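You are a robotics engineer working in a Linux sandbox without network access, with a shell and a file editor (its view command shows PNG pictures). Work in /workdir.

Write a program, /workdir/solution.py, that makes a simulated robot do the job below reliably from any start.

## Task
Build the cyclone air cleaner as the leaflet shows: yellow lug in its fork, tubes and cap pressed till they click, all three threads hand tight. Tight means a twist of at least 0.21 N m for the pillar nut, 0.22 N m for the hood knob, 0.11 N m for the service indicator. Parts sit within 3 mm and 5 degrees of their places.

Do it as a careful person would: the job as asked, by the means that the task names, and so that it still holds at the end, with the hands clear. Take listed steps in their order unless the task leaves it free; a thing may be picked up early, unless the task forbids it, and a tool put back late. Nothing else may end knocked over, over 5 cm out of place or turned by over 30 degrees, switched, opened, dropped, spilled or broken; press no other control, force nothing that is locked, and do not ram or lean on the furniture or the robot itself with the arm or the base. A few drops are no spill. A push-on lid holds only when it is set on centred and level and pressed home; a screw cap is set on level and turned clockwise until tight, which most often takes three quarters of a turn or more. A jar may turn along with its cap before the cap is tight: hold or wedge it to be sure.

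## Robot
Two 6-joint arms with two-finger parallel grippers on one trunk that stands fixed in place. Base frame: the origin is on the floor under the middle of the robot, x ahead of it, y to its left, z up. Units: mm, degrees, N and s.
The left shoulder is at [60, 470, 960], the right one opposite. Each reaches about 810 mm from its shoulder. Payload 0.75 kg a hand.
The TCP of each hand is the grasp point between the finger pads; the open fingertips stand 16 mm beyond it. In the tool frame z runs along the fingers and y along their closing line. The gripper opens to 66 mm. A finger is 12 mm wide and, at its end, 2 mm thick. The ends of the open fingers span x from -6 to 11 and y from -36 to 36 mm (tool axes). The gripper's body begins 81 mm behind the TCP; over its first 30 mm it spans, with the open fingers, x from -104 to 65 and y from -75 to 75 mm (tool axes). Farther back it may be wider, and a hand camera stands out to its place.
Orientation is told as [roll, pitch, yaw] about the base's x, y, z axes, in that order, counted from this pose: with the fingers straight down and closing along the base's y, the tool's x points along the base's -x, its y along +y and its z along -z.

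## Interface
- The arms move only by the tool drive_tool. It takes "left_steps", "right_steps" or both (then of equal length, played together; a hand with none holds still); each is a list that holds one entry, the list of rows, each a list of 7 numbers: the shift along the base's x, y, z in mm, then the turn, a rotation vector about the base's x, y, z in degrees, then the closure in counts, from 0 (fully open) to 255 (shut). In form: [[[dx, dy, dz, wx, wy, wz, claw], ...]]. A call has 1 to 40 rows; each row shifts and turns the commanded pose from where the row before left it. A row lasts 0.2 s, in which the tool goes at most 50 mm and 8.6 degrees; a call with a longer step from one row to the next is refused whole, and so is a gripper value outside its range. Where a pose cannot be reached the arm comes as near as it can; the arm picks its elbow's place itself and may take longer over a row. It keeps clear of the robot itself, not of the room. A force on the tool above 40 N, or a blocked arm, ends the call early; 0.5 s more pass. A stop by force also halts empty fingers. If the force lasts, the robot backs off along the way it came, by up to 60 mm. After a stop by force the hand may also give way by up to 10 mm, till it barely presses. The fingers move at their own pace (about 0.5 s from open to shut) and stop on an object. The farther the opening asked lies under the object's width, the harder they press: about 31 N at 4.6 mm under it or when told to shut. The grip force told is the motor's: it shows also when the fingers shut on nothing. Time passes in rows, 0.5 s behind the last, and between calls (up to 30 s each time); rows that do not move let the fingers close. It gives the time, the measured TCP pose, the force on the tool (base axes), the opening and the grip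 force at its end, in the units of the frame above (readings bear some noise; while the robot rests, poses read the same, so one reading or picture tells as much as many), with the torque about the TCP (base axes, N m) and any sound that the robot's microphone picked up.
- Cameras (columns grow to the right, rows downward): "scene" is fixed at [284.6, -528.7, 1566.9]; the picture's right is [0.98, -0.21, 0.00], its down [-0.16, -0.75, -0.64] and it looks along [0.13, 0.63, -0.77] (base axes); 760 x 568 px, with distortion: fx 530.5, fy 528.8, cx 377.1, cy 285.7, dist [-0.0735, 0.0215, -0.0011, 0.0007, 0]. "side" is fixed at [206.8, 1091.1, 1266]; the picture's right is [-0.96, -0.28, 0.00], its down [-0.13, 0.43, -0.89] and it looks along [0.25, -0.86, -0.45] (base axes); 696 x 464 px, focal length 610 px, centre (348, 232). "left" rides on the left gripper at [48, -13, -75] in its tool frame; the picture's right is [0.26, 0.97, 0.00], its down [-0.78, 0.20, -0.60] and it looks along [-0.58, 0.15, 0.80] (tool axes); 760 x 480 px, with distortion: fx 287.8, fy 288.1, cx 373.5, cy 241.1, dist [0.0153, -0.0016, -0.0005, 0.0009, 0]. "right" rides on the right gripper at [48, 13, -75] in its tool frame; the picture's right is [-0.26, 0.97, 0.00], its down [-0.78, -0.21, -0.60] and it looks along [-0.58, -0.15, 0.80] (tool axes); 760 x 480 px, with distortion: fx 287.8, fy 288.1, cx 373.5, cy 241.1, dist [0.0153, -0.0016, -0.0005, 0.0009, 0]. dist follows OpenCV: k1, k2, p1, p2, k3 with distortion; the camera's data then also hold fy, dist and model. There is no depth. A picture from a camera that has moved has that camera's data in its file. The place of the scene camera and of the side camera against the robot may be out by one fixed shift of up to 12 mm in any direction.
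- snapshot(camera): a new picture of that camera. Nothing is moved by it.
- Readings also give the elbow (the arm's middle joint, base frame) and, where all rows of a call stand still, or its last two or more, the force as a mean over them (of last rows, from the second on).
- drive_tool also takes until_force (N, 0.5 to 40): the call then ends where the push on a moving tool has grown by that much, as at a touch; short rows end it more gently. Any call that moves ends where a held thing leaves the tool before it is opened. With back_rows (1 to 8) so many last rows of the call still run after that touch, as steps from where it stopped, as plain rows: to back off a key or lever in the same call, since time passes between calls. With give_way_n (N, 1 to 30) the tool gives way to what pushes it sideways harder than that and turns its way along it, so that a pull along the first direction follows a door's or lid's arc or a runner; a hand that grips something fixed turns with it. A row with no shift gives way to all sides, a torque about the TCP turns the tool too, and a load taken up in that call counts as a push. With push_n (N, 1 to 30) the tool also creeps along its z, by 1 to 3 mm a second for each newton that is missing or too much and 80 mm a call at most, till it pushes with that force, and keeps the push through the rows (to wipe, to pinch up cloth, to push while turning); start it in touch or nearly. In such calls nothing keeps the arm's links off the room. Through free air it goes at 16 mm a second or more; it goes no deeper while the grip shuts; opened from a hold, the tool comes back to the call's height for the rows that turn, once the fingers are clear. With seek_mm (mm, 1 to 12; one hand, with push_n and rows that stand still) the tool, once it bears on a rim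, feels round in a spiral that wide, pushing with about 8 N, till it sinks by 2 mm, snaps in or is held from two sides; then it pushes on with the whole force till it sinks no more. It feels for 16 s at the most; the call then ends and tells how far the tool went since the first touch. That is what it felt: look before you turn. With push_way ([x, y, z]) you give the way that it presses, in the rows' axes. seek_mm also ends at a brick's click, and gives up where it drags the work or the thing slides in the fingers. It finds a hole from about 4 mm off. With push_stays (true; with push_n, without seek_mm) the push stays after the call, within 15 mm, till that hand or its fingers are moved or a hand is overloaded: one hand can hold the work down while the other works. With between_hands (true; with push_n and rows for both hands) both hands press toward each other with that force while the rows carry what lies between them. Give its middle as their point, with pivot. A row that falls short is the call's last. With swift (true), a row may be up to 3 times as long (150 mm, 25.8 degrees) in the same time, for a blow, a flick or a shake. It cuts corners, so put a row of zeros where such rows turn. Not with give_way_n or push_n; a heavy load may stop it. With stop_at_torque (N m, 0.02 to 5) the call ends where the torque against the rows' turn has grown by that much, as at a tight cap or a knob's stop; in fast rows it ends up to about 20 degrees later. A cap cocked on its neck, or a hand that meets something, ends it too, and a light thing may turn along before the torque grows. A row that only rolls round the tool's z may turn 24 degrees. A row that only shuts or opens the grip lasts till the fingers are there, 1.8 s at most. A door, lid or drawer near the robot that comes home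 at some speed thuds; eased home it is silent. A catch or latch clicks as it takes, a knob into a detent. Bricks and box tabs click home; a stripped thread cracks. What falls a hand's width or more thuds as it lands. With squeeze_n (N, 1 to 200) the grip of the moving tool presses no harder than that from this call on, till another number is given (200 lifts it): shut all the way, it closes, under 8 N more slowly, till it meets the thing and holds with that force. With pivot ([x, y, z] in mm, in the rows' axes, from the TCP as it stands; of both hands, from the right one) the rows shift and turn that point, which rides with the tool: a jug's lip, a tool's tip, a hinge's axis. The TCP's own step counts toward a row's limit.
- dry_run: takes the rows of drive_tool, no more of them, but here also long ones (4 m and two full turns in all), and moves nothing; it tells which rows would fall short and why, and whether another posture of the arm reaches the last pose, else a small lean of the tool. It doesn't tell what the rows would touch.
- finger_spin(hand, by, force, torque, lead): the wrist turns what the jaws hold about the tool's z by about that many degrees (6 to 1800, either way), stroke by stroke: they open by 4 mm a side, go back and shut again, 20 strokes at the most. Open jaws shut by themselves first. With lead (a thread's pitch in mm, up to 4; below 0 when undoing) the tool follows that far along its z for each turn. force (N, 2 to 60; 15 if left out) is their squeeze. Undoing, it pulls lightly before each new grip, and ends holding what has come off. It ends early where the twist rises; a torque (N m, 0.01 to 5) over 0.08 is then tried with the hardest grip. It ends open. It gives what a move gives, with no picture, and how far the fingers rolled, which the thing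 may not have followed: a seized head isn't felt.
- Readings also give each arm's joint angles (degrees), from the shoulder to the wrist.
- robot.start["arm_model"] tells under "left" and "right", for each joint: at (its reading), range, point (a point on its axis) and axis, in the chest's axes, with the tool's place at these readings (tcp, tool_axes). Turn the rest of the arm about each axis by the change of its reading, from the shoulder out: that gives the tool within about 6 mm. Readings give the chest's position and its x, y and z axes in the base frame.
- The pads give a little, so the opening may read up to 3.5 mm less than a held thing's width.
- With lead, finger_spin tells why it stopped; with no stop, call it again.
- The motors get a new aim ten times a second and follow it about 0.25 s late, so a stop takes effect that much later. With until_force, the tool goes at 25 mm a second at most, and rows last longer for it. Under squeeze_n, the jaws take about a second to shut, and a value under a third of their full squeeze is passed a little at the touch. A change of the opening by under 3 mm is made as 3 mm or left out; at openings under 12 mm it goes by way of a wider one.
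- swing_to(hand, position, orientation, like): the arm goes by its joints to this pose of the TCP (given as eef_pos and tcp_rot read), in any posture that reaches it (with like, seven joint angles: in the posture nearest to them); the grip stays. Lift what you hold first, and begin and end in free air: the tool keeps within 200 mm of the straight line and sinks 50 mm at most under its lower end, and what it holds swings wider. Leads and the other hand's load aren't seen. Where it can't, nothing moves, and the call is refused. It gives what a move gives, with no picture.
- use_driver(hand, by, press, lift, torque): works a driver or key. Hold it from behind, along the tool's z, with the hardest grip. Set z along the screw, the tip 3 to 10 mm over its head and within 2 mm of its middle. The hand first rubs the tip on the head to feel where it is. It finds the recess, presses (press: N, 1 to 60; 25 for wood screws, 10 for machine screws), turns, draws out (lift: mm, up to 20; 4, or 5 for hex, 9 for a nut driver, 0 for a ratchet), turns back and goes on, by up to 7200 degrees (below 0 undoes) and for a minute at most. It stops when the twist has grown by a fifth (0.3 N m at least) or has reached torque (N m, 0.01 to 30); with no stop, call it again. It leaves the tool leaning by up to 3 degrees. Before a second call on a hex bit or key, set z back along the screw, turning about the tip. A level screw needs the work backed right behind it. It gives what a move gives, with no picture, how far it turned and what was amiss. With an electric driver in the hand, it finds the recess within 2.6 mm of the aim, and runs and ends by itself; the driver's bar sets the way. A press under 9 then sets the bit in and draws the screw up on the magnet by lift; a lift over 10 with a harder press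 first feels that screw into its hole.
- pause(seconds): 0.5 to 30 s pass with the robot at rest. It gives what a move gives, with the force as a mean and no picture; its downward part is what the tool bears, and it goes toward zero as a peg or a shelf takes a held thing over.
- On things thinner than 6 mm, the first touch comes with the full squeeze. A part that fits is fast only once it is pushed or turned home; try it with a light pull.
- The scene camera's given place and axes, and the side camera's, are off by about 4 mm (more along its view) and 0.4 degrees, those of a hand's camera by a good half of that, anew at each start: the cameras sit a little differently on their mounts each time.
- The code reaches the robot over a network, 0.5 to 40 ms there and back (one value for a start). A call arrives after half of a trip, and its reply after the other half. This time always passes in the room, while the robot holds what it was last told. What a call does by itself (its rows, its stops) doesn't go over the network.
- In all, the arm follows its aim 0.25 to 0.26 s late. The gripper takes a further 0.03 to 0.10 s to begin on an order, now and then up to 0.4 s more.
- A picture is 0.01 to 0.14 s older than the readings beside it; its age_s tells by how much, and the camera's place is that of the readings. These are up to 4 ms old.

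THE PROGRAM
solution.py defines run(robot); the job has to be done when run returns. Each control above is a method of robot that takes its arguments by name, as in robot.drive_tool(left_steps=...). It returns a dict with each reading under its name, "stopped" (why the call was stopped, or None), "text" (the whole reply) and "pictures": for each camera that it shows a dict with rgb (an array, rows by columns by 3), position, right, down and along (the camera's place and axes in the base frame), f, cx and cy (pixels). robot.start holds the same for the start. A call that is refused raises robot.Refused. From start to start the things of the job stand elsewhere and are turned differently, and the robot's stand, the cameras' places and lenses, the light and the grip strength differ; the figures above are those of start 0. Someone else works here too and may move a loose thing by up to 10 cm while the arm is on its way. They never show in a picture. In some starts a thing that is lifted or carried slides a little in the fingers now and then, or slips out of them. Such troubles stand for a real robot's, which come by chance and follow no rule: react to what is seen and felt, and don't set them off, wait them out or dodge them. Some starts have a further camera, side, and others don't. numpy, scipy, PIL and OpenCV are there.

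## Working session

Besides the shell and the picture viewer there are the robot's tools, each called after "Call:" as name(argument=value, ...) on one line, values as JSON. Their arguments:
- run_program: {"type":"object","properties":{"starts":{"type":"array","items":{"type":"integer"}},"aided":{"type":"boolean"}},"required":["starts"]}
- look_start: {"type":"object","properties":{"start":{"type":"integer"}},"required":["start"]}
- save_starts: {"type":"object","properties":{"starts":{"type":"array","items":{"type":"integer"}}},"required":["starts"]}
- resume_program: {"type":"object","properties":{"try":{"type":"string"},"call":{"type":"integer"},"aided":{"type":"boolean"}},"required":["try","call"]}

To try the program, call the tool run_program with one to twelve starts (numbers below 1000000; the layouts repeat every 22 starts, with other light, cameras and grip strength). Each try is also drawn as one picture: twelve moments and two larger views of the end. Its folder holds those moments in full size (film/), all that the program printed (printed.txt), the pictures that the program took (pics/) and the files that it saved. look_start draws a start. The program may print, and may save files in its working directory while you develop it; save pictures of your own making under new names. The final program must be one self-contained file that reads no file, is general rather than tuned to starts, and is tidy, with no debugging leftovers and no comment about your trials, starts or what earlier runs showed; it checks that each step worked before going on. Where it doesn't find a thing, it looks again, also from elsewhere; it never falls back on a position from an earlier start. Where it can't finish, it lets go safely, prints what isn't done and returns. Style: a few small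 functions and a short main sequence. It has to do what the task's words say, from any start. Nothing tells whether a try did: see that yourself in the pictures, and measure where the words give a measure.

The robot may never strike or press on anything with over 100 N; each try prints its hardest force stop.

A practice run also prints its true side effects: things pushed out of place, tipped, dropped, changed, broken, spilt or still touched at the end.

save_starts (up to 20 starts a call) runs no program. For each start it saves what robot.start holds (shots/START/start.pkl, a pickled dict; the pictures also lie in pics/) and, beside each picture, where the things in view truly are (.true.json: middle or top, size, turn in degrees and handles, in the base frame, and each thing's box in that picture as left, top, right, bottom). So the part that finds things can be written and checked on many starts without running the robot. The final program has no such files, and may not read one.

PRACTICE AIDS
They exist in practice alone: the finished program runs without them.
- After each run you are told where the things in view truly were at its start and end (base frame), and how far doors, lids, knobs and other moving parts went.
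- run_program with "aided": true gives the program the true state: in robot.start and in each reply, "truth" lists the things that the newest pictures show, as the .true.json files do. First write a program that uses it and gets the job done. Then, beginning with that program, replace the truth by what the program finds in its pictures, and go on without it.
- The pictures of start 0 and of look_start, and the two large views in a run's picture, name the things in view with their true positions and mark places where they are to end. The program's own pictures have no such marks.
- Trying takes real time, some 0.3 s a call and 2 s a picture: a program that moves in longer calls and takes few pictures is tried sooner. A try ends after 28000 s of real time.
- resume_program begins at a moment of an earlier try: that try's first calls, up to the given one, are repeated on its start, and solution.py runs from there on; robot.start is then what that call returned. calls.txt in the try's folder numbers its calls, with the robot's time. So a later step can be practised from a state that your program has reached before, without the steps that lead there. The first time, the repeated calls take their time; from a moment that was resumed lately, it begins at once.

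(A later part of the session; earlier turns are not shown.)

```bash
cd /workdir/dev; cat src/75_handle.py src/77_fetch.py
```

```text
# ---------------------------------------------------------------- taking and putting down

def close_on(bench, move):
    """Put the open fingers around a part, off centre if it is cramped, and shut them; tells whether they hold it."""
    arm, part, grip = move.arm, move.part, move.grip
    part.pose = skewed(part, grip, move.skew)
    ways = [(part.pose @ grip @ shift(0, aside, 0), opening(part, grip, move.skew) - less)
            for aside, less in ((0, 0), (-1.5, 0), (1.5, 0), (-3, 0), (3, 0), (0, 5))]
    pose, gap = max(ways, key=lambda way: min(bench.hand_room(arm, *way, part).round(), 2))
    arm.grip(gap)
    arm.settle(pose @ shift(0, 0, -26), 2.5)
    if part.kind == "washer":
        arm.settle(shift(3 * UP) @ pose, 1.3, step=10)
        arm.glide(shift(-UP) @ pose)
    else:
        arm.settle(pose, 1.3, step=10)
    arm.grip(0, squeeze_n=HOLDS[part.kind].squeeze)
    off = between(inv(grip), inv(arm.pose) @ part.pose)
    note('  gap', arm.gap, 'grasp off', off)  # DEV
    if not -6 < arm.gap - grip_width(part, grip) < 3:
        draw_back(arm, opening(part, grip))
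        return False
    arm.held, arm.grasp, arm.load = part, moved(inv(grip), off * [1, 0, 1, 0, 1, 0]), HOLDS[part.kind].weight
    return True


def draw_back(arm, gap):
    arm.grip(gap)
    arm.held, arm.load = None, 0
    arm.glide(arm.backed_off(arm.pose, 50), 15)
    arm.grip(66)


def let_go(arm):
    arm.held.pose = arm.pose @ arm.grasp
    draw_back(arm, opening(arm.held, inv(arm.grasp)))


def take(bench, move):
    """Have a last look at a part from just over it, and grip it; where that fails, find it anew."""
    arm, part = move.arm, move.part
    bench.travel(arm, arm.backed_off(skewed(part, move.grip, move.skew) @ move.grip, 35 + part.radius))
    seen = fit(part, [arm.look()], bench.others(part), (20, 20, 1, 2, 2, 30))
    note('  hover q %.2f' % seen.quality, seen.middle - part.middle, true(part.kind, part.middle))  # DEV
    if seen.quality > 0.25:
        part.pose = seen.pose
        if close_on(bench, move):
            return True
    bench.search(part)
    return False


def check_hand(bench, arm, view):
    """See how the part really sits in the fingers: as it was taken, or slid."""
    part = arm.held
    part.pose = view.tool @ arm.grasp
    firm, slid = (fit(part, [view], bench.others(part), spread, view.tool[:3, :3], reaches) for spread, reaches in (
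        ((0.7, 0.2, 0.3, 0.2, 0.5, 0.2), (3, 2, 1, 1)), ((4, 0.3, 3, 0.3, 8, 0.3), (8, 5, 3, 2, 1, 1))))
    seen = slid if slid.quality > firm.quality + 0.04 else firm
    note('in hand q %.2f %.2f' % (firm.quality, slid.quality), *[between(arm.grasp, inv(view.tool) @ s.pose) for s in (firm, slid)], tell(seen), true(part.kind, seen.middle))  # DEV
    part.pose, arm.grasp = seen.pose, inv(view.tool) @ seen.pose


def bring(bench, arm, pose):
    """Lift the held part, carry it to a little over a pose, and look."""
    arm.glide(forward(arm.side, arm.raised(arm.q, 50)), 15)
    bench.travel(arm, forward(arm.side, arm.raised(inverse(arm.side, pose @ inv(arm.grasp))[0], 25)))
    view = arm.look()
    check_hand(bench, arm, view)
    return view


def set_down(bench, arm, goal):
    bring(bench, arm, shift(10 * UP) @ goal)
    arm.settle(shift(8 * UP) @ goal @ inv(arm.grasp), 2)
    arm.glide(shift(-UP) @ goal @ inv(arm.grasp), 4)
    note('  down', between(goal, arm.pose @ arm.grasp), arm.force)  # DEV
    let_go(arm)


def park(bench, move):
    """Set a part down where it is easier to take."""
    note('PARK', tell(move.part), move.arm.name, 'cost %.1f lean %.0f skew %d ends %d' % (move.cost, tilt(move.grip @ DOWN), move.skew, abs(move.grip[2, 1]) > .5), move.goal[:3, 3], 'tilt %.0f' % tilt(move.goal))  # DEV
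    if take(bench, move):
        try:
            set_down(bench, move.arm, move.goal)
        except Trouble as trouble:
            print(f"Trying again: {trouble}.")
            if move.arm.held:
                put_aside(bench, move.arm)
            bench.search(move.part)


def put_aside(bench, arm):
    """Lift the held part clear and set it down on a free spot."""
    part, grip = arm.held, inv(arm.grasp)
    with suppress(Trouble):
        arm.glide(forward(arm.side, arm.raised(arm.q, max(bench.level + 215 - (arm.pose @ arm.grasp)[2, 3], 0))), 8)
        goals, costs = resting_places(bench, part)
        goals = (goals[:, None] @ SPINS[::3]).reshape(-1, 4, 4)
        costs = pose_cost(bench, arm, goals @ grip, opening(part, grip), part) + np.repeat(costs, len(SPINS[::3]))
        set_down(bench, arm, goals[costs.argmin()])


def lies_on(upper, lower):
    points = upper.outline(upper.middle + 500)[0]
    return upper.middle[2] > lower.middle[2] + 4 and np.isfinite(cast([lower], points, -UP)[0]).mean() > 0.15


def obstacles(bench, part, move):
    """The parts that lie on this one, that keep the hand from it, or that leave no room to hand it over."""
    near = [other for other in bench.loose() if other is not part]
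    near.sort(key=lambda other: other.distance(part.middle))
    yield from (other for other in near if lies_on(other, part))
    cost = taking_costs(bench, part).min()
    if cost > 12:
        yield from (other for other in near[:3] if taking_costs(bench, part, other).min() + 7 < cost)
    if move.cost > cost + 20:
        yield from sorted((other for other in near if other.distance(bench.relay) < 30 + part.radius),
                          key=lambda other: other.distance(bench.relay))


def make_way(bench, part, move=None, depth=2):
    """Move a part to a handier place, or first what stands in the way of that."""
    move = move or parking_move(bench, part, for_long=True)
    obstacle = depth and next(obstacles(bench, part, move), None)
    if obstacle:
        bench.reserved.append(placed("hood", (*part.middle[:2], bench.level + 18)))
        make_way(bench, obstacle, depth=depth - 1)
        bench.reserved.pop()
    elif np.isfinite(move.cost):
        park(bench, move)
    else:
        bench.search(part)


def fetch(bench, step):
    """Get a part for this step into the left hand, gripped so that it can be fitted; returns the move."""
    for attempt in range(10):
        parts = [part for part in bench.loose() if part.kind == step.kind]
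        parts.sort(key=lambda part: norm(part.middle - shoulder(bench.left.side)))
        move = min(Move() if any(lies_on(other, part) for other in bench.loose()) else fitting_move(bench, part, step)
                   for part in parts[:3])
        note('FETCH', tell(move.part or parts[0]), 'cost %.1f' % move.cost, 'lean %.0f' % tilt(move.grip @ DOWN) if move.arm else '')  # DEV
        if move.cost > 8 + attempt and not move.cost < (detour := parking_move(bench, parts[0])).cost + attempt:
            make_way(bench, parts[0], detour)
        elif take(bench, move):
            return move
    raise Trouble(f"the {step.kind} can't be picked up")


def gather(bench):
    """Move the parts that the cleaner, once it has grown tall, would keep the hands from."""
    tower = [Part(step.kind, step.seat(bench)) for step in STEPS if step.base == "canister"]
    for part in 2 * [part for part in bench.loose() if part.kind in ("tube", "hood", "knob")]:
        bench.parts += tower
        cost = taking_costs(bench, part).min()
        cut_off = cost > 5 and cost > taking_costs(bench, part, *tower).min() + 5
        bench.parts = bench.others(*tower)
        if cut_off:
            make_way(bench, part)


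# ---------------------------------------------------------------- drawing the canister within reach

def misplacement(bench, poses):
    """By how much the canister's stud, port or outlet is too far off for the left hand to work on from straight above,
    or too near to where that hand has to lean to reach a part behind it."""
    spots = (apply(poses, [(0, 0, 0), (-112.5, 0, 0), (110.5, 0, 0)]) - shoulder(-1))[..., :2]
    excess = norm(spots, axis=-1) - [500, 560, 580]
    for part in bench.loose():
        way = (part.middle - shoulder(-1))[:2]
        if norm(way) > 650 and part.middle[1] > 20 and part.height < 50:
            excess = np.maximum(excess, [175, 130, 130] - norm(spots - way + 70 * unit(way), axis=-1))
    return excess.max(-1).clip(0)


def in_the_way(bench, path):
    """The things that the canister's plate would run into on its way through these poses."""
    swept = apply(path[1:], grid(np.linspace(-140, 140, 24), np.linspace(-75, 75, 14), [8])).reshape(-1, 3)
    return [part for part in bench.others(bench.part("canister")) if part.distance(swept).min() < 6]


def best_pull(bench):
    """The cheapest way to slide the canister by its rim: the tool's first and last pose, and the canister's poses."""
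    canister, best = bench.part("canister"), (np.inf,)
    for heading in range(60, 240, 10):
        way = turn("z", heading)[:3, 0]
        path = shift(np.outer(range(0, 260, 10), way)) @ canister.pose
        path = path[:misplacement(bench, path[1:]).argmin() + 2]
        cost = len(path) / 6 + misplacement(bench, path[-1]) / 3
        cost += sum(99 if part.kind == "rack" else part.size / 25 for part in in_the_way(bench, path))
        for spin, sway in itertools.product((-90, 90), (0, 10, 20)):
            grip = (shift(canister.pose[:3, 3] + 68 * way + 72 * UP) @ turn("z", heading) @ turn("y", sway)
                    @ turn("z", spin) @ DOWN @ shift(-PAD))
            ends = path[[0, -1]] @ inv(canister.pose) @ grip
            total = cost + sway / 5 + strain(bench.left, ends)[1].sum()
            if total < best[0]:
                best = total, ends, path
    if len(best) == 1:
        raise Trouble("the canister is out of reach")
    note('PULL cost %.1f' % best[0], best[2][-1, :2, 3] - canister.pose[:2, 3], 'sway %.0f' % tilt(best[1][0] @ DOWN), [p.kind for p in in_the_way(bench, best[2])])  # DEV
    return best[1:]


def pull(bench, start, end):
    """Pinch the canister's rim, slide it, and look where it has got to."""
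    arm, canister = bench.left, bench.part("canister")
    bench.travel(arm, arm.backed_off(start, 55))
    planned = canister.middle
    if not bench.follow(canister, [arm.look()], 0.3):
        return bench.search(canister)
    start = shift(canister.middle - planned) @ start
    arm.grip(26)
    arm.settle(start @ shift(0, 0, -25), 2)
    arm.settle(start, 2, 10)
    arm.grip(0)
    arm.glide(end, 5)
    canister.pose = shift((arm.pose - start)[:3, 3] * [1, 1, 0]) @ canister.pose
    arm.swing(arm.q)
    draw_back(arm, 26)
    if not bench.follow(canister, bench.look_at(canister, 2, 260, arm), 0.35):
        bench.search(canister)


def pull_closer(bench):
    """Clear the way, and slide the canister to where the left hand can work on it."""
    canister = bench.part("canister")
    for _ in range(4):
        if misplacement(bench, canister.pose) < 15:
            break
        ends, path = best_pull(bench)
        bench.reserved = [Part("canister", pose) for pose in path[::-3]]
        for _ in range(12):
            for part in in_the_way(bench, path)[:1]:
                make_way(bench, part)
        bench.reserved = []
        pull(bench, *ends)
```

```bash
cd /workdir/dev; cat src/40_arm.py
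```

```text
# ---------------------------------------------------------------- arms

def gravity(side, q, load=0.0):
    """Joint torques (N m) from the weight of the arm and of a load (kg)."""
    upper, fore, wrist, tool = links(side, q)
    axes = jacobian(side, q)[3:].T
    joints = np.array([frame[:3, 3] for frame in (upper, upper, fore, wrist, wrist, wrist)])
    masses = ((1, 0.8, joints[1:3].mean(0)), (2, 0.7, joints[2:4].mean(0)),
              (5, 0.9, apply(tool, [-5, 0, -110])[0]), (5, load, tool[:3, 3]))
    return sum((np.arange(6) <= last) * kg * (np.cross(at - joints, -0.00981 * UP) * axes).sum(1)
               for last, kg, at in masses)


class Arm:
    """One arm. `read` is what the motors tell, `q` the true joint angles, `aim` what the motors were told."""

    def __init__(self, robot, name):
        self.robot, self.name = robot, name
        self.side = 1 if name == "right" else -1
        self.error, self.gain = np.zeros(12), np.ones(3)
        self.slack = np.zeros((3, 6))
        self.claw, self.load = 0.0, 0.0
        self.held, self.grasp, self.heard = None, None, ""
        self.home = inverse(self.side, outward(self.side, (270, -520 * self.side, 1080)))[0]
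        self.update(robot.start)
        self.aim = self.read

    @property
    def offset(self):
        return self.error[:6]

    @property
    def mount(self):
        return moved(twist(MOUNTS[self.name]), self.error[6:])

    @property
    def q(self):
        return self.read + self.offset

    @property
    def pose(self):
        return forward(self.side, self.q)

    def update(self, reply):
        told = {key[len(self.name) + 1:]: value for key, value in reply.items() if key.startswith(self.name)}
        rough = np.delete(told["joint angles"], 2)
        tool = shift(told["eef_pos"])
        tool[:3, :3] = Rotation.from_euler("xyz", told["tcp_rot"], degrees=True).as_matrix()
        weight = np.array([1, 1, 1, 2, 2, 2])
        miss = between(forward(self.side, rough), tool @ DOWN) * weight
        slope = jacobian(self.side, rough) * weight[:, None]
        self.read = rough + np.linalg.solve(slope.T @ slope + 4 * np.eye(6), slope.T @ miss)
        self.gap = told["finger_gap"]
        self.force, self.twist = np.array(told.get("mean force", told["wrist_force"])), told["moment"][2]
        self.reply, self.heard = reply, self.heard + str(reply.get("heard") or "")
        return reply

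    def friction(self, q, push=0):
        """Middle and half width of the band within which each joint rests off its aim while the tool pushes down."""
        torque = gravity(self.side, q, self.load - push / 9.81)
        return torque * [0, 0.15, 0.135, 0.7, 0.5, 0], abs(torque) * [0, 0.085, 0.05, 0.1, 0.1, 0] + [0.14, 0.12, 0.18, 0.13, 0.18, 0.14]

    def within_reach(self, pose):
        """The pose, drawn in level towards the shoulder as far as the reach demands."""
        wrist = pose[:3, 3] - HAND * pose[:3, 2] - shoulder(self.side)
        excess = norm(wrist[:2]) - np.sqrt(max(REACH ** 2 - wrist[2] ** 2, 0))
        return shift(-max(excess, 0) * unit(wrist * [1, 1, 0])) @ pose

    def backed_off(self, pose, distance):
        return self.within_reach(pose @ shift(0, 0, -distance))

    def raised(self, q, rise):
        lifted = inverse(self.side, self.within_reach(shift(rise * UP) @ forward(self.side, q)))[0]
        return np.clip(q + wrap(lifted - q), JOINT_LOW, JOINT_HIGH)

    def swing(self, q):
        """Go by the joints to these true angles; a move that is refused is made in halves."""
        aim = q - self.offset - self.friction(q)[0]
        pose = forward(self.side, aim)
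        angles = Rotation.from_matrix((pose @ DOWN)[:3, :3]).as_euler("xyz", degrees=True)
        try:
            self.update(self.robot.swing_to(hand=self.name, position=pose[:3, 3].tolist(), orientation=angles.tolist(),
                                            like=np.insert(aim, 2, 0).tolist()))
            self.aim = aim
        except self.robot.Refused as refusal:
            note('refused', self.aim, aim)  # DEV
            if abs(aim - self.aim).max() < 5:
                raise Trouble(f"the {self.name} arm can't get there") from refusal
            self.swing((self.q + q) / 2)
            self.swing(q)
        self.check_load()

    def check_load(self):
        if self.held and self.gap < 12:
            lost, self.held, self.load, self.aim = self.held, None, 0, self.read
            lost.pose = self.pose @ self.grasp
            self.grip(66)
            raise Trouble(f"the {lost.kind} slipped out of the fingers")

    def send(self, aims, **options):
        """Drive through a list of joint aims. Where the robot changed the aim by itself, it is set anew."""
        rows = []
        for a, b in itertools.pairwise(forward(self.side, [self.aim, *aims])):
            step = between(a, b)
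            only_roll = np.allclose(a[:, 2:], b[:, 2:])
            pieces = int(max(norm(step[:3]) / 48, norm(step[3:]) / (23 if only_roll else 8.3))) + 1
            rows += [[*(step / pieces).tolist(), self.claw]] * pieces
        for first in range(0, len(rows), 40):
            self.update(self.robot.drive_tool(**{self.name + "_steps": [rows[first:first + 40]]}, **options))
            if self.reply["stopped"] or "out of reach" in self.reply["text"]:
                self.swing(self.q)
                return False
        self.aim = aims[-1]
        return True

    def glide(self, goal, step=30, learn=0.0):
        """Move straight to a pose, leading each joint that has to turn by its friction; learn from what is left over."""
        start, q = self.pose, self.q
        way = between(start, goal)
        count = int(max(norm(way[:3]) / step, norm(way[3:]) / 6, 2)) + 1
        anchor, sense, aims = q, np.zeros(6, int), []
        for i in range(count):
            q = q + wrap(inverse(self.side, moved(start, way * (i + 1) / count), np.sign(q[4]))[0] - q)
            moving = abs(q - anchor) > [0.07, 0.07, 0.1, 0.25, 0.15, 0.4]
            sense, anchor = np.where(moving, np.sign(q - anchor), sense).astype(int), np.where(moving, q, anchor)
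            sag, band = self.friction(q)
            aims.append(q - self.offset - sag + sense * band + self.slack[sense, range(6)])
        arrived = self.send(aims)
        self.slack[sense, range(6)] += learn * arrived * np.clip(q - self.q, -0.5, 0.5) * abs(sense) * ramp(q[2], 25, 65)
        return arrived

    def settle(self, goal, within=1.0, step=30):
        """Glide through free air to a pose and correct until the tool is there; returns how far off it still is."""
        within *= 1 + ramp(inverse(self.side, goal)[0][2], 55, 25)
        for attempt in range(10):
            arrived = self.glide(goal, step, learn=0.2)
            off = norm(between(self.pose, goal) * [1, 1, 0.5, 0.7, 0.7, 0.3])
            if off < within * (1 + attempt / 10) or not arrived:
                break
        return off

    def press(self, force):
        """Lean straight down on what lies under the tool, by aiming each joint as far as it will give."""
        aim = self.read - self.friction(self.q, force)[0]
        self.send([*np.linspace(self.aim, aim, 5)[1:], aim, aim])

    def roll(self, angle):
        """Turn the tool about the line between its pads; clockwise from above for a positive angle."""
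        turns = turn("z", np.linspace(0, angle, int(abs(angle) / 8.2) + 2)[1:])
        aims = inverse(self.side, forward(self.side, self.aim) @ shift(PAD) @ turns @ shift(-PAD))[0]
        return self.send(aims)

    def grip(self, gap, **options):
        self.claw = float(np.clip(255 * (1 - gap / 66), 0, 255))
        self.send([self.aim], **options)

    def rest(self, seconds=0.5):
        self.update(self.robot.pause(seconds=seconds))

    def look(self):
        self.rest()
        return View(self, self.robot.snapshot(camera=self.name)["pictures"][self.name])
```

```bash
cd /workdir/dev; cat src/60_bench.py; cat src/30_vision.py
```

```text
# ---------------------------------------------------------------- the bench: what is where, and how to get around it

CORNERS = (210, -560), (900, 880)
# Survey poses: a point, and the tool's lean, roll and sway there.
SURVEY = {
    "left": [(320, 680, 950, 15, -135, -15), (430, 180, 1090, 15, -135, 25), (300, 540, 1070, 0, -95, 15),
             (470, 470, 1050, -20, -70, 5), (230, 600, 1130, -10, -10, -25), (270, 210, 1070, -10, 25, 10),
             (470, 410, 1020, 30, 90, -25), (560, 280, 1040, 10, 100, -20), (250, 310, 1070, 25, 125, -5),
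             (530, 590, 1110, 30, 140, 15)],
    "right": [(460, -410, 1110, -10, 135, 20), (520, -120, 980, 25, 140, -10), (360, -400, 1000, 15, 110, -10),
              (460, -370, 960, 20, 50, 20), (450, -330, 1110, -5, 40, -20), (240, -360, 1130, 0, -10, 5),
              (440, -160, 1070, 10, -65, 25), (270, -210, 1080, 30, -55, -10), (450, -370, 1020, 25, -135, 25),
              (430, -10, 940, 30, -135, -5)]}


@cache
def hand_points(gap):
    """Points on the fingers, and points on the gripper's body and wrist, in the tool frame."""
    fingers = []
    for z in (16, 10, 3, -6, -18, -32, -48, -64):
        low, high, inner, outer = (np.interp(-z, -FINGER[:, 0], column) for column in FINGER[:, 1:].T)
        across = np.array([inner, outer]) + gap / 2
        fingers.append(grid(np.linspace(low, high, 3), np.r_[across, -across], [z]))
    body = [grid(np.linspace(-104, 65, 8), np.linspace(-75, 75, 7), [-81]),
            grid(np.linspace(-112, 65, 5), (-75, 0, 75), (-115, -150)), grid((-35, 35), (-35, 35), (-190, -230))]
    return np.vstack(fingers), np.vstack(body)


def strain(arm, poses):
    """Joint angles for tool poses, and how awkward each posture is: infinitely so where it is out of reach."""
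    q, possible = inverse(arm.side, poses)
    cost = (2 * ramp(q[..., 2], 60, 25) ** 2 + (q[..., 3] / 80) ** 2 + 0.3 * (q[..., 5] / 120) ** 2
            + ramp(q[..., 4], 40, 14) + ramp(q[..., 4], 100, 116))
    return q, np.where(possible, cost, np.inf)


class Bench:
    """Both arms and all that they have seen."""

    def __init__(self, robot):
        self.arms = self.left, self.right = Arm(robot, "left"), Arm(robot, "right")
        self.parts, self.fitted, self.reserved = [], [], []

    def go_home(self, arm):
        if self.parts:
            self.travel(arm, forward(arm.side, arm.home))
        else:
            arm.swing(arm.home)

    def tour(self):
        """Pictures of the whole bench from both hands; poses too near to a known part are left out."""
        views = []
        for arm, other in (self.arms, self.arms[::-1]):
            self.go_home(other)
            for *point, lean, roll, sway in SURVEY[arm.name]:
                pose = outward(arm.side, point, lean, roll, sway)
                if not self.parts:
                    arm.swing(inverse(arm.side, pose)[0])
                elif self.hand_room(arm, pose, arm.gap) > 25:
                    self.travel(arm, pose)
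                else:
                    continue
                views.append(arm.look())
        return views

    def survey(self):
        views = self.tour()
        pairs, corners = matches(views), CORNERS
        self.level = calibrate(self.arms, views, pairs)
        self.chart = Chart(views, self.level, *corners)
        for kind in SHAPES:
            if kind == "cap":
                self.level = sharpen(self.arms, views, pairs, self.parts, self.level)
                self.chart = Chart(views, self.level, *corners)
            count = 6 if kind == "tube" else 1
            unseen = [placed(kind, (480, 0, self.level - 200)) for _ in range(count)]
            self.parts += (self.chart.find(kind, self.parts, count) + unseen)[:count]
        self.map_out()
        self.find_lug(views)
        for part in self.parts:
            if part.quality < 0.3:
                self.search(part)

    def map_out(self):
        """Note the stretch of bench that the parts stand on, in the rack's axes, and how high the things behind may be."""
        rims = np.vstack([part.outline(part.middle + 500)[0] for part in self.parts if part.quality > 0.38])
        self.area = np.quantile(apply(inv(self.part("rack").pose), rims)[:, :2], (0, 1), axis=0) + [(0, 0), (0, 70)]
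        behind = self.chart.cells[..., 0] > rims[:, 0].min() + 110
        depth = CELL * cv2.distanceTransform(self.chart.clutter(self.parts) * behind, cv2.DIST_L2, 3)
        self.skyline = np.where(depth > 0, np.minimum(6 + 2.2 * depth, 290), 0) * np.maximum.accumulate(self.chart.bench, 0)

    def find_lug(self, views):
        """The head looks much the same every sixth of a turn: take the turn that has yellow where the lug should be."""
        head = self.part("head")
        votes = lug_votes(head, views, self.others(head))
        note('lug', votes)  # DEV
        if np.diff(np.sort(votes))[-1] < 0.8:
            votes += lug_votes(head, self.look_at(head, 4, 230), self.others(head))
        head.pose = head.pose @ turn("z", 60 * votes.argmax())

    def part(self, kind):
        return next((part for part in self.parts if part.kind == kind), None)

    def others(self, *parts):
        return [part for part in self.parts if part not in parts]

    @property
    def relay(self):
        """The spot on the rack that both hands reach."""
        return apply(self.part("rack").pose, (0, 70, 18))[0]

    def loose(self):
        return [part for part in self.others(*self.fitted) if part.kind in HOLDS]

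    def follow(self, part, views, quality):
        """Where a part of the assembly is seen well enough, move the whole assembly to where that part is seen."""
        spread = (20, 20, 0.3, 0.01, 0.01, 10 if part.kind in ("canister", "head") else 0.01)
        seen = fit(part, views, self.others(part), spread)
        note('  follow', part.kind, 'q %.2f' % seen.quality, between(part.pose, seen.pose)[[0, 1, 5]])  # DEV
        if seen.quality > quality:
            change = moved(part.pose, between(part.pose, seen.pose) * [1, 1, 0, 0, 0, 1]) @ inv(part.pose)
            for member in (self.part("canister"), *self.fitted):
                member.pose = change @ member.pose
        return seen.quality > quality

    def room(self, points, *ignored, limit=50):
        """How far points are from the parts, the clutter and the robot's stand, up to a limit."""
        flat = points.reshape(-1, 3)
        skyline = self.chart.at(self.skyline, flat)
        room = np.where(skyline > 0, (flat[:, 2] - self.level - skyline) / 2, limit).clip(max=limit)
        room = np.minimum(room, np.maximum(flat[:, 0] - 205, flat[:, 2] - 840))
        low, high = flat.min(0), flat.max(0)
        for part in self.others(*ignored):
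            middle = part.middle
            if norm(middle - middle.clip(low, high)) < part.size + limit:
                near = np.flatnonzero(np.square(flat - middle) @ np.ones(3) < np.square(part.size + room.clip(0)))
                room[near] = np.minimum(room[near], part.distance(flat[near]))
        return room.reshape(points.shape[:-1])

    def hand_room(self, arm, poses, gap, *ignored, limit=30):
        """The room that the fingers, the hand and the forearm have in each pose; fingertips may touch the bench."""
        fingers, body = (apply(poses, points) for points in hand_points(round(gap)))
        wrist = apply(poses, [(0, 0, -HAND)])
        forearm = wrist + unit(shoulder(arm.side) + 100 * UP - wrist) * np.arange(40, 200, 30)[:, None]
        rooms = [self.room(points, *ignored, limit=limit + margin).min(-1) - margin
                 for points, margin in ((fingers, 0), (body, 8), (forearm, 40))]
        return np.min([*rooms, 8 * (fingers[..., 2].min(-1) - self.level + 1), body[..., 2].min(-1) - self.level - 4], 0)

    def travel(self, arm, pose):
        """Swing to a pose, by way of higher ones where something is in the way; the other arm goes home first."""
        other = self.right if arm is self.left else self.left
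        if abs(other.q - other.home).max() > 10 and not np.allclose(pose, forward(arm.side, arm.home)):
            self.go_home(other)
        ends, routes = (arm.q, inverse(arm.side, pose)[0]), []
        for rises in sorted(itertools.product((0, 50, 110, 180, 260), repeat=2), key=sum):
            stops = [ends[0], *(arm.raised(q, rise) for q, rise in zip(ends, rises) if rise), ends[1]]
            poses = forward(arm.side, np.vstack([np.linspace(a, b, int(abs(a - b).max() / 4) + 6)
                                                 for a, b in itertools.pairwise(stops)]))
            room = self.hand_room(arm, poses, arm.gap, arm.held)
            if arm.held:
                load = apply(poses @ arm.grasp, Part(arm.held.kind, np.eye(4)).outline(np.full(3, 500))[0][::3])
                room = np.minimum.reduce([room, self.room(load, arm.held).min(-1), load[..., 2].min(-1) - self.level])
            away = norm(poses[:, None, :3, 3] - poses[[0, -1], :3, 3], axis=-1)
            wanted = np.minimum(room[[0, -1]] - 4 + 0.15 * away, 28).min(1)
            routes.append(((room - wanted).min(), stops))
            if routes[-1][0] > 0:
                break
        spare, stops = max(routes, key=lambda route: route[0])
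        if spare < -18:
            raise Trouble("there is no free way for the arm")
        for q in stops[1:]:
            arm.swing(q)

    def viewpoints(self, arm, part, distance):
        """Tool poses that show a part above the fingers from this far, their costs and their sight lines."""
        turns = grid((-20, 0, 20, 40, 55), range(-150, 151, 30), (-25, 0, 25))
        focus = apply(arm.mount, distance * unit(np.array([0, -0.38, 1])))[0]
        poses = outward(arm.side, part.middle, *turns.T) @ shift(-focus)
        q, cost = strain(arm, poses)
        q, poses, cost = q[cost < 9], poses[cost < 9], cost[cost < 9]
        eyes = (poses @ arm.mount)[:, :3, 3]
        sight = unit(part.middle - eyes)
        top = part.middle + UP * abs(part.pose[2, 2]) * part.height / 2
        hidden = cast(self.others(part), eyes, unit(top - eyes))[0] < norm(top - eyes, axis=1) - 5
        cost += 4 * hidden + 3 * (1 + sight[:, 2]) + abs(q - arm.q).max(1) / 200
        return poses, np.where(self.hand_room(arm, poses, arm.gap) > 18, cost, np.inf), sight

    def look_at(self, part, count, distance, arm=None):
        """Pictures of a part from several sides, by default with the nearer arm."""
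        arm = arm or min(self.arms, key=lambda arm: norm(part.middle - shoulder(arm.side)))
        options = [self.viewpoints(arm, part, distance + more) for more in (0, 60, 140)]
        poses, cost, sight = map(np.concatenate, zip(*[(p, c + 1.5 * k, s) for k, (p, c, s) in enumerate(options)]))
        if not np.isfinite(cost).any():
            raise Trouble(f"the {part.kind} is out of the cameras' reach")
        views = []
        for _ in range(count):
            best = cost.argmin()
            self.travel(arm, poses[best])
            views.append(arm.look())
            cost = cost + 5 * ramp(norm(sight - sight[best], axis=1), 0.8, 0)
        return views

    def search(self, part):
        """Find a part that is not where it was thought to be: nearby, or else anywhere on the bench."""
        group = [self.part("canister"), *self.fitted] if part.kind == "canister" else [part]
        place, reach = part.middle[:2], 125 + part.size
        views = self.look_at(placed("washer", (*place, self.level + 15)), 4, 300)
        found = Chart(views, self.level, place - reach, place + reach).find(part.kind, self.others(*group))
        note('SEARCH', [tell(p) for p in found], true(part.kind, part.middle))  # DEV
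        if not found or found[0].quality < 0.3:
            views += self.tour()
            found = Chart(views, self.level, *CORNERS).find(part.kind, self.others(*group))
            note('SEARCH ALL', [tell(p) for p in found])  # DEV
        if not found:
            raise Trouble(f"the {part.kind} is nowhere to be seen")
        change, part.quality = found[0].pose @ inv(part.pose), found[0].quality
        for member in group:
            member.pose = change @ member.pose
        if part.kind == "head":
            self.find_lug(views)


# ---------------------------------------------------------------- pictures

MOUNTS = {"left": (48, -13, -75, -31.174, -23.975, 72.481), "right": (48, 13, -75, -25.718, -33.359, 100.843)}
# Cross sections of a finger in the tool frame: z, least and greatest x, inner and outer y counted from the pad.
FINGER = np.array([(16, -1.4, 8.6, 0, 2.5), (-40, -15, 20, 5, 21), (-56, -21, 27, 6, 30), (-81, -22, 27, 0, 42)])


def ramp(value, zero, one):
    return np.clip((value - zero) / (one - zero), 0, 1)


def colour_table():
    """For every white-balanced colour, in steps of four, how well it passes for each of the parts' colours."""
    steps = np.arange(2, 256, 4)
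    hue, vivid, bright = cv2.cvtColor(grid(steps, steps, steps)[None].astype(np.float32), cv2.COLOR_RGB2HSV)[0].T
    vivid = vivid * bright / (bright + 12)

    def near(centre, width):
        return ramp(abs(wrap(hue - centre)), width + 8, width - 4)

    green = near(150, 26) * ramp(vivid, 0.12, 0.22) * ramp(bright, 25, 60)
    grey = ramp(vivid, 0.36, 0.22) * (1 - green)
    beige = np.maximum(near(46, 18) * ramp(vivid, 0.05, 0.16) * ramp(bright, 50, 90), 0.8 * grey * ramp(bright, 160, 200))
    return np.stack([green, grey * ramp(bright, 60, 120), ramp(vivid, 0.45, 0.3) * (1 - green) * ramp(bright, 175, 115),
                     near(4, 16) * ramp(vivid, 0.28, 0.42), near(50, 20) * ramp(vivid, 0.28, 0.42),
                     near(215, 16) * ramp(vivid, 0.28, 0.42), beige, grey, 1 - green, 0.7 * (1 - green),
                     near(68, 40) * ramp(vivid, 0.25, 0.4)], -1).reshape(64, 64, 64, -1).astype(np.float32)


COLOURS = colour_table()


class View:
    """A picture from a hand camera, white-balanced on the bench's green."""

    def __init__(self, arm, picture):
        self.arm, self.read, self.gap = arm, arm.read, arm.gap
        self.rgb = np.asarray(picture["rgb"], np.uint8)
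        self.focal = np.array([picture["f"], picture.get("fy", picture["f"])])
        self.centre = np.array([picture["cx"], picture["cy"]])
        self.lens = np.array(picture.get("dist", np.zeros(5)), float)
        self.locate()
        self.fingers = np.zeros(self.rgb.shape[:2] + (2,), np.uint8)
        for k, side in enumerate((-1, 1)):
            corners = np.vstack([grid(row[1:3], side * (row[3:] + self.gap / 2), row[:1]) for row in FINGER[:3]])
            outline = cv2.convexHull(self.project(apply(self.tool, corners)).astype(np.int32))
            mask = cv2.fillConvexPoly(np.zeros(self.rgb.shape[:2], np.uint8), outline, 1)
            self.fingers[..., k] = cv2.dilate(mask, np.ones((7, 7)))
        self.free = 1 - self.fingers.max(-1)
        seen = self.rgb[::4, ::4][self.free[::4, ::4] > 0]
        bench = seen[(seen[:, 1] > 1.15 * seen[:, 0]) & (seen[:, 1] > 1.03 * seen[:, 2]) & (seen[:, 1] > 80)]
        if len(bench) > 1500:
            arm.gain = [109, 165, 140] / np.median(bench, 0)
        self.gain, self.smooth = arm.gain, cv2.GaussianBlur(self.rgb, (0, 0), 0.7)

    def colours(self, rgb):
        white = ramp(rgb.min(-1, keepdims=True).astype(np.float32), 215, 245)
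        index = np.minimum(rgb * (white + (1 - white) * self.gain.astype(np.float32)), 255).astype(np.uint8) >> 2
        return COLOURS[index[..., 0], index[..., 1], index[..., 2]]

    def shows(self, points):
        """Which points are in the picture and not behind a finger."""
        pixels = self.project(points)
        sideways = ((points - self.tool[:3, 3]) @ self.tool[:3, 1])[..., None] * [-1, 1]
        behind = np.maximum(sideways, MOUNTS[self.arm.name][1] * np.array([-1, 1]) - 8) > self.gap / 2 + 2
        hidden = (behind & (sample(self.fingers, pixels) > 0)).any(-1)
        return ((pixels > 6) & (pixels < np.array(self.rgb.shape[1::-1]) - 7)).all(-1) & ~hidden

    def locate(self):
        self.tool = forward(self.arm.side, self.read + self.arm.offset)
        self.pose = self.tool @ self.arm.mount
        self.eye = self.pose[:3, 3]

    def sensitivity(self):
        """Shift and turn of this camera for a unit of each joint offset and mount error of both arms."""
        joints = jacobian(self.arm.side, self.read + self.arm.offset)
        joints[:3] += np.radians(np.cross(joints[3:].T, self.eye - self.tool[:3, 3])).T
        own = np.c_[joints, np.kron(np.eye(2), self.tool[:3, :3])]
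        return np.c_[own * (self.arm.side < 0), own * (self.arm.side > 0)]

    def project(self, points):
        x, y, z = np.moveaxis((points - self.eye) @ self.pose[:3, :3], -1, 0)
        z = np.maximum(z, 0.4 * np.hypot(x, y) + 1e-6)
        x, y, (k1, k2, p1, p2, k3) = x / z, y / z, self.lens
        r = x * x + y * y
        scale = 1 + r * (k1 + r * (k2 + r * k3)) + 2 * (p1 * y + p2 * x)
        scale = np.where(r < 3, scale, 1)
        return np.stack([x * scale + p2 * r, y * scale + p1 * r], -1) * self.focal + self.centre

    def rays(self, pixels):
        """Sight lines in the camera's own frame."""
        matrix = np.vstack([np.c_[np.diag(self.focal), self.centre], UP])
        flat = cv2.undistortPoints(np.array(pixels, float).reshape(-1, 1, 2), matrix, self.lens)[:, 0]
        return unit(np.c_[flat, np.ones(len(flat))])


def sample(image, pixels):
    """The image's values at pixel positions of any array shape; zero outside."""
    flat = pixels.reshape(-1, 2).astype(np.float32)
    rows = np.resize(flat, (len(flat) // 1024 + 1, 1024, 2))
    values = cv2.remap(image, rows, None, cv2.INTER_LINEAR).reshape((-1,) + image.shape[2:])
    return values[:len(flat)].reshape(pixels.shape[:-1] + image.shape[2:])


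def edges(view, part, others, reach):
    """Look for the part's outline up to `reach` mm from where it is expected.

    Gives the visible outline points, their normals in pixels per mm, the pixels to the best edge along each normal,
    how convincing that edge is, and how convincing it could be.
    """
    points, tangents = part.outline(view.eye)
    keep = view.shows(points)
    points, tangents = points[keep], tangents[keep]
    far, rays = norm(points - view.eye, axis=1), unit(points - view.eye)
    keep = cast([part, *others], view.eye, rays)[0] > far - 1.5
    points, normals = points[keep], unit(np.cross(rays, tangents))[keep]
    pixels = view.project(points)
    across = view.project(points + normals) - pixels
    scale = norm(across, axis=1, keepdims=True)
    a, b = (cast([part, *others], view.eye, unit(points + side * normals / scale - view.eye))[1] for side in (-1.5, 1.5))
    span = int(np.clip(reach * view.focal[0] / norm(part.middle - view.eye), 2, 24))
    steps = np.arange(-span - 2, span + 3)
    rgb = sample(view.smooth, pixels[:, None] + steps[:, None] * (across / scale)[:, None]).astype(np.float32)
    slope = norm(rgb[:, 2:] - rgb[:, :-2], axis=-1)
    before, here, after = slope[:, :-2], slope[:, 1:-1], slope[:, 2:]
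    n, like = np.arange(len(points)), view.colours(rgb)
    like_a, like_b = like[n, :, a], like[n, :, b]
    neutral = np.isin([a, b], (PALE, DARK, BEIGE, GREY, PLEATS, HOLE)).all(0)
    plain = (a == b) | neutral
    change = (like_a - like_b)[:, :-4] - (like_a - like_b)[:, 4:]
    own = np.where((a != GREEN)[:, None], like_a[:, :-4], like_b[:, 4:])
    fitting = np.where(plain[:, None], 0.1 + 0.4 * np.maximum(like_a[:, :-4], like_b[:, 4:]),
                       0.1 + 0.3 * own + 0.6 * np.clip(change / 1.6, 0, 1) * (0.3 + 0.7 * own))
    merit = fitting * here ** 2 / (here ** 2 + 200) * ((here >= before) & (here > after))
    best = (merit * np.exp(-0.5 * (steps[2:-2] / span) ** 2)).argmax(1)
    offset = best - span + ((after - before) / (2 * np.maximum(2 * here - before - after, 1e-3)))[n, best].clip(-1, 1)
    return points, normals * scale, offset, merit[n, best], np.where(plain, 0.5, 1)


def leverage(points, normals, centre):
    """Pixels by which outline points move for a shift and a turn about the centre."""
    return np.c_[normals, np.radians(np.cross(points - centre, normals))]


def solve(slopes, offsets, weights, stiffness, drift, soft):
    """Robust least-squares step, held back by a prior of this stiffness from which the unknowns have drifted."""
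    step = np.zeros(slopes.shape[1])
    for scale in (4, 2, 1.4, 1, 1, 1):
        pull = slopes.T * weights / (1 + ((offsets - slopes @ step) / (scale * soft)) ** 2) ** 2
        step = np.linalg.solve(pull @ slopes + stiffness, pull @ offsets - stiffness @ drift)
    return step


def fit(guess, views, others=(), spread=(30, 30, 1, 1, 1, 30), axes=np.eye(3), reaches=(8, 5, 3, 1.5, 1)):
    """Move a part till its outline lies on the pictures' edges; `spread` tells how far off it may be in these axes."""
    part = Part(guess.kind, guess.pose)
    frame = np.kron(np.eye(2), axes)
    stiffness, drift = frame / np.square(spread) @ frame.T, np.zeros(6)
    for reach in reaches:
        points, normals, offsets, merit, best = map(np.concatenate, zip(*(edges(v, part, others, reach) for v in views)))
        if len(points) < 12:
            return Part(guess.kind, guess.pose)
        slopes = leverage(points, normals, part.middle)
        soft = np.maximum(0.4 * reach * norm(normals, axis=1), 1.2)
        step = solve(slopes, offsets, merit, stiffness, drift, soft)
        part.pose, drift = shift(part.middle) @ twist(step) @ shift(-part.middle) @ part.pose, drift + step
        part.quality = (merit * np.exp(-((offsets - slopes @ step) / soft) ** 2)).sum() / (best.sum() + 10 * len(views))
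    return part
```

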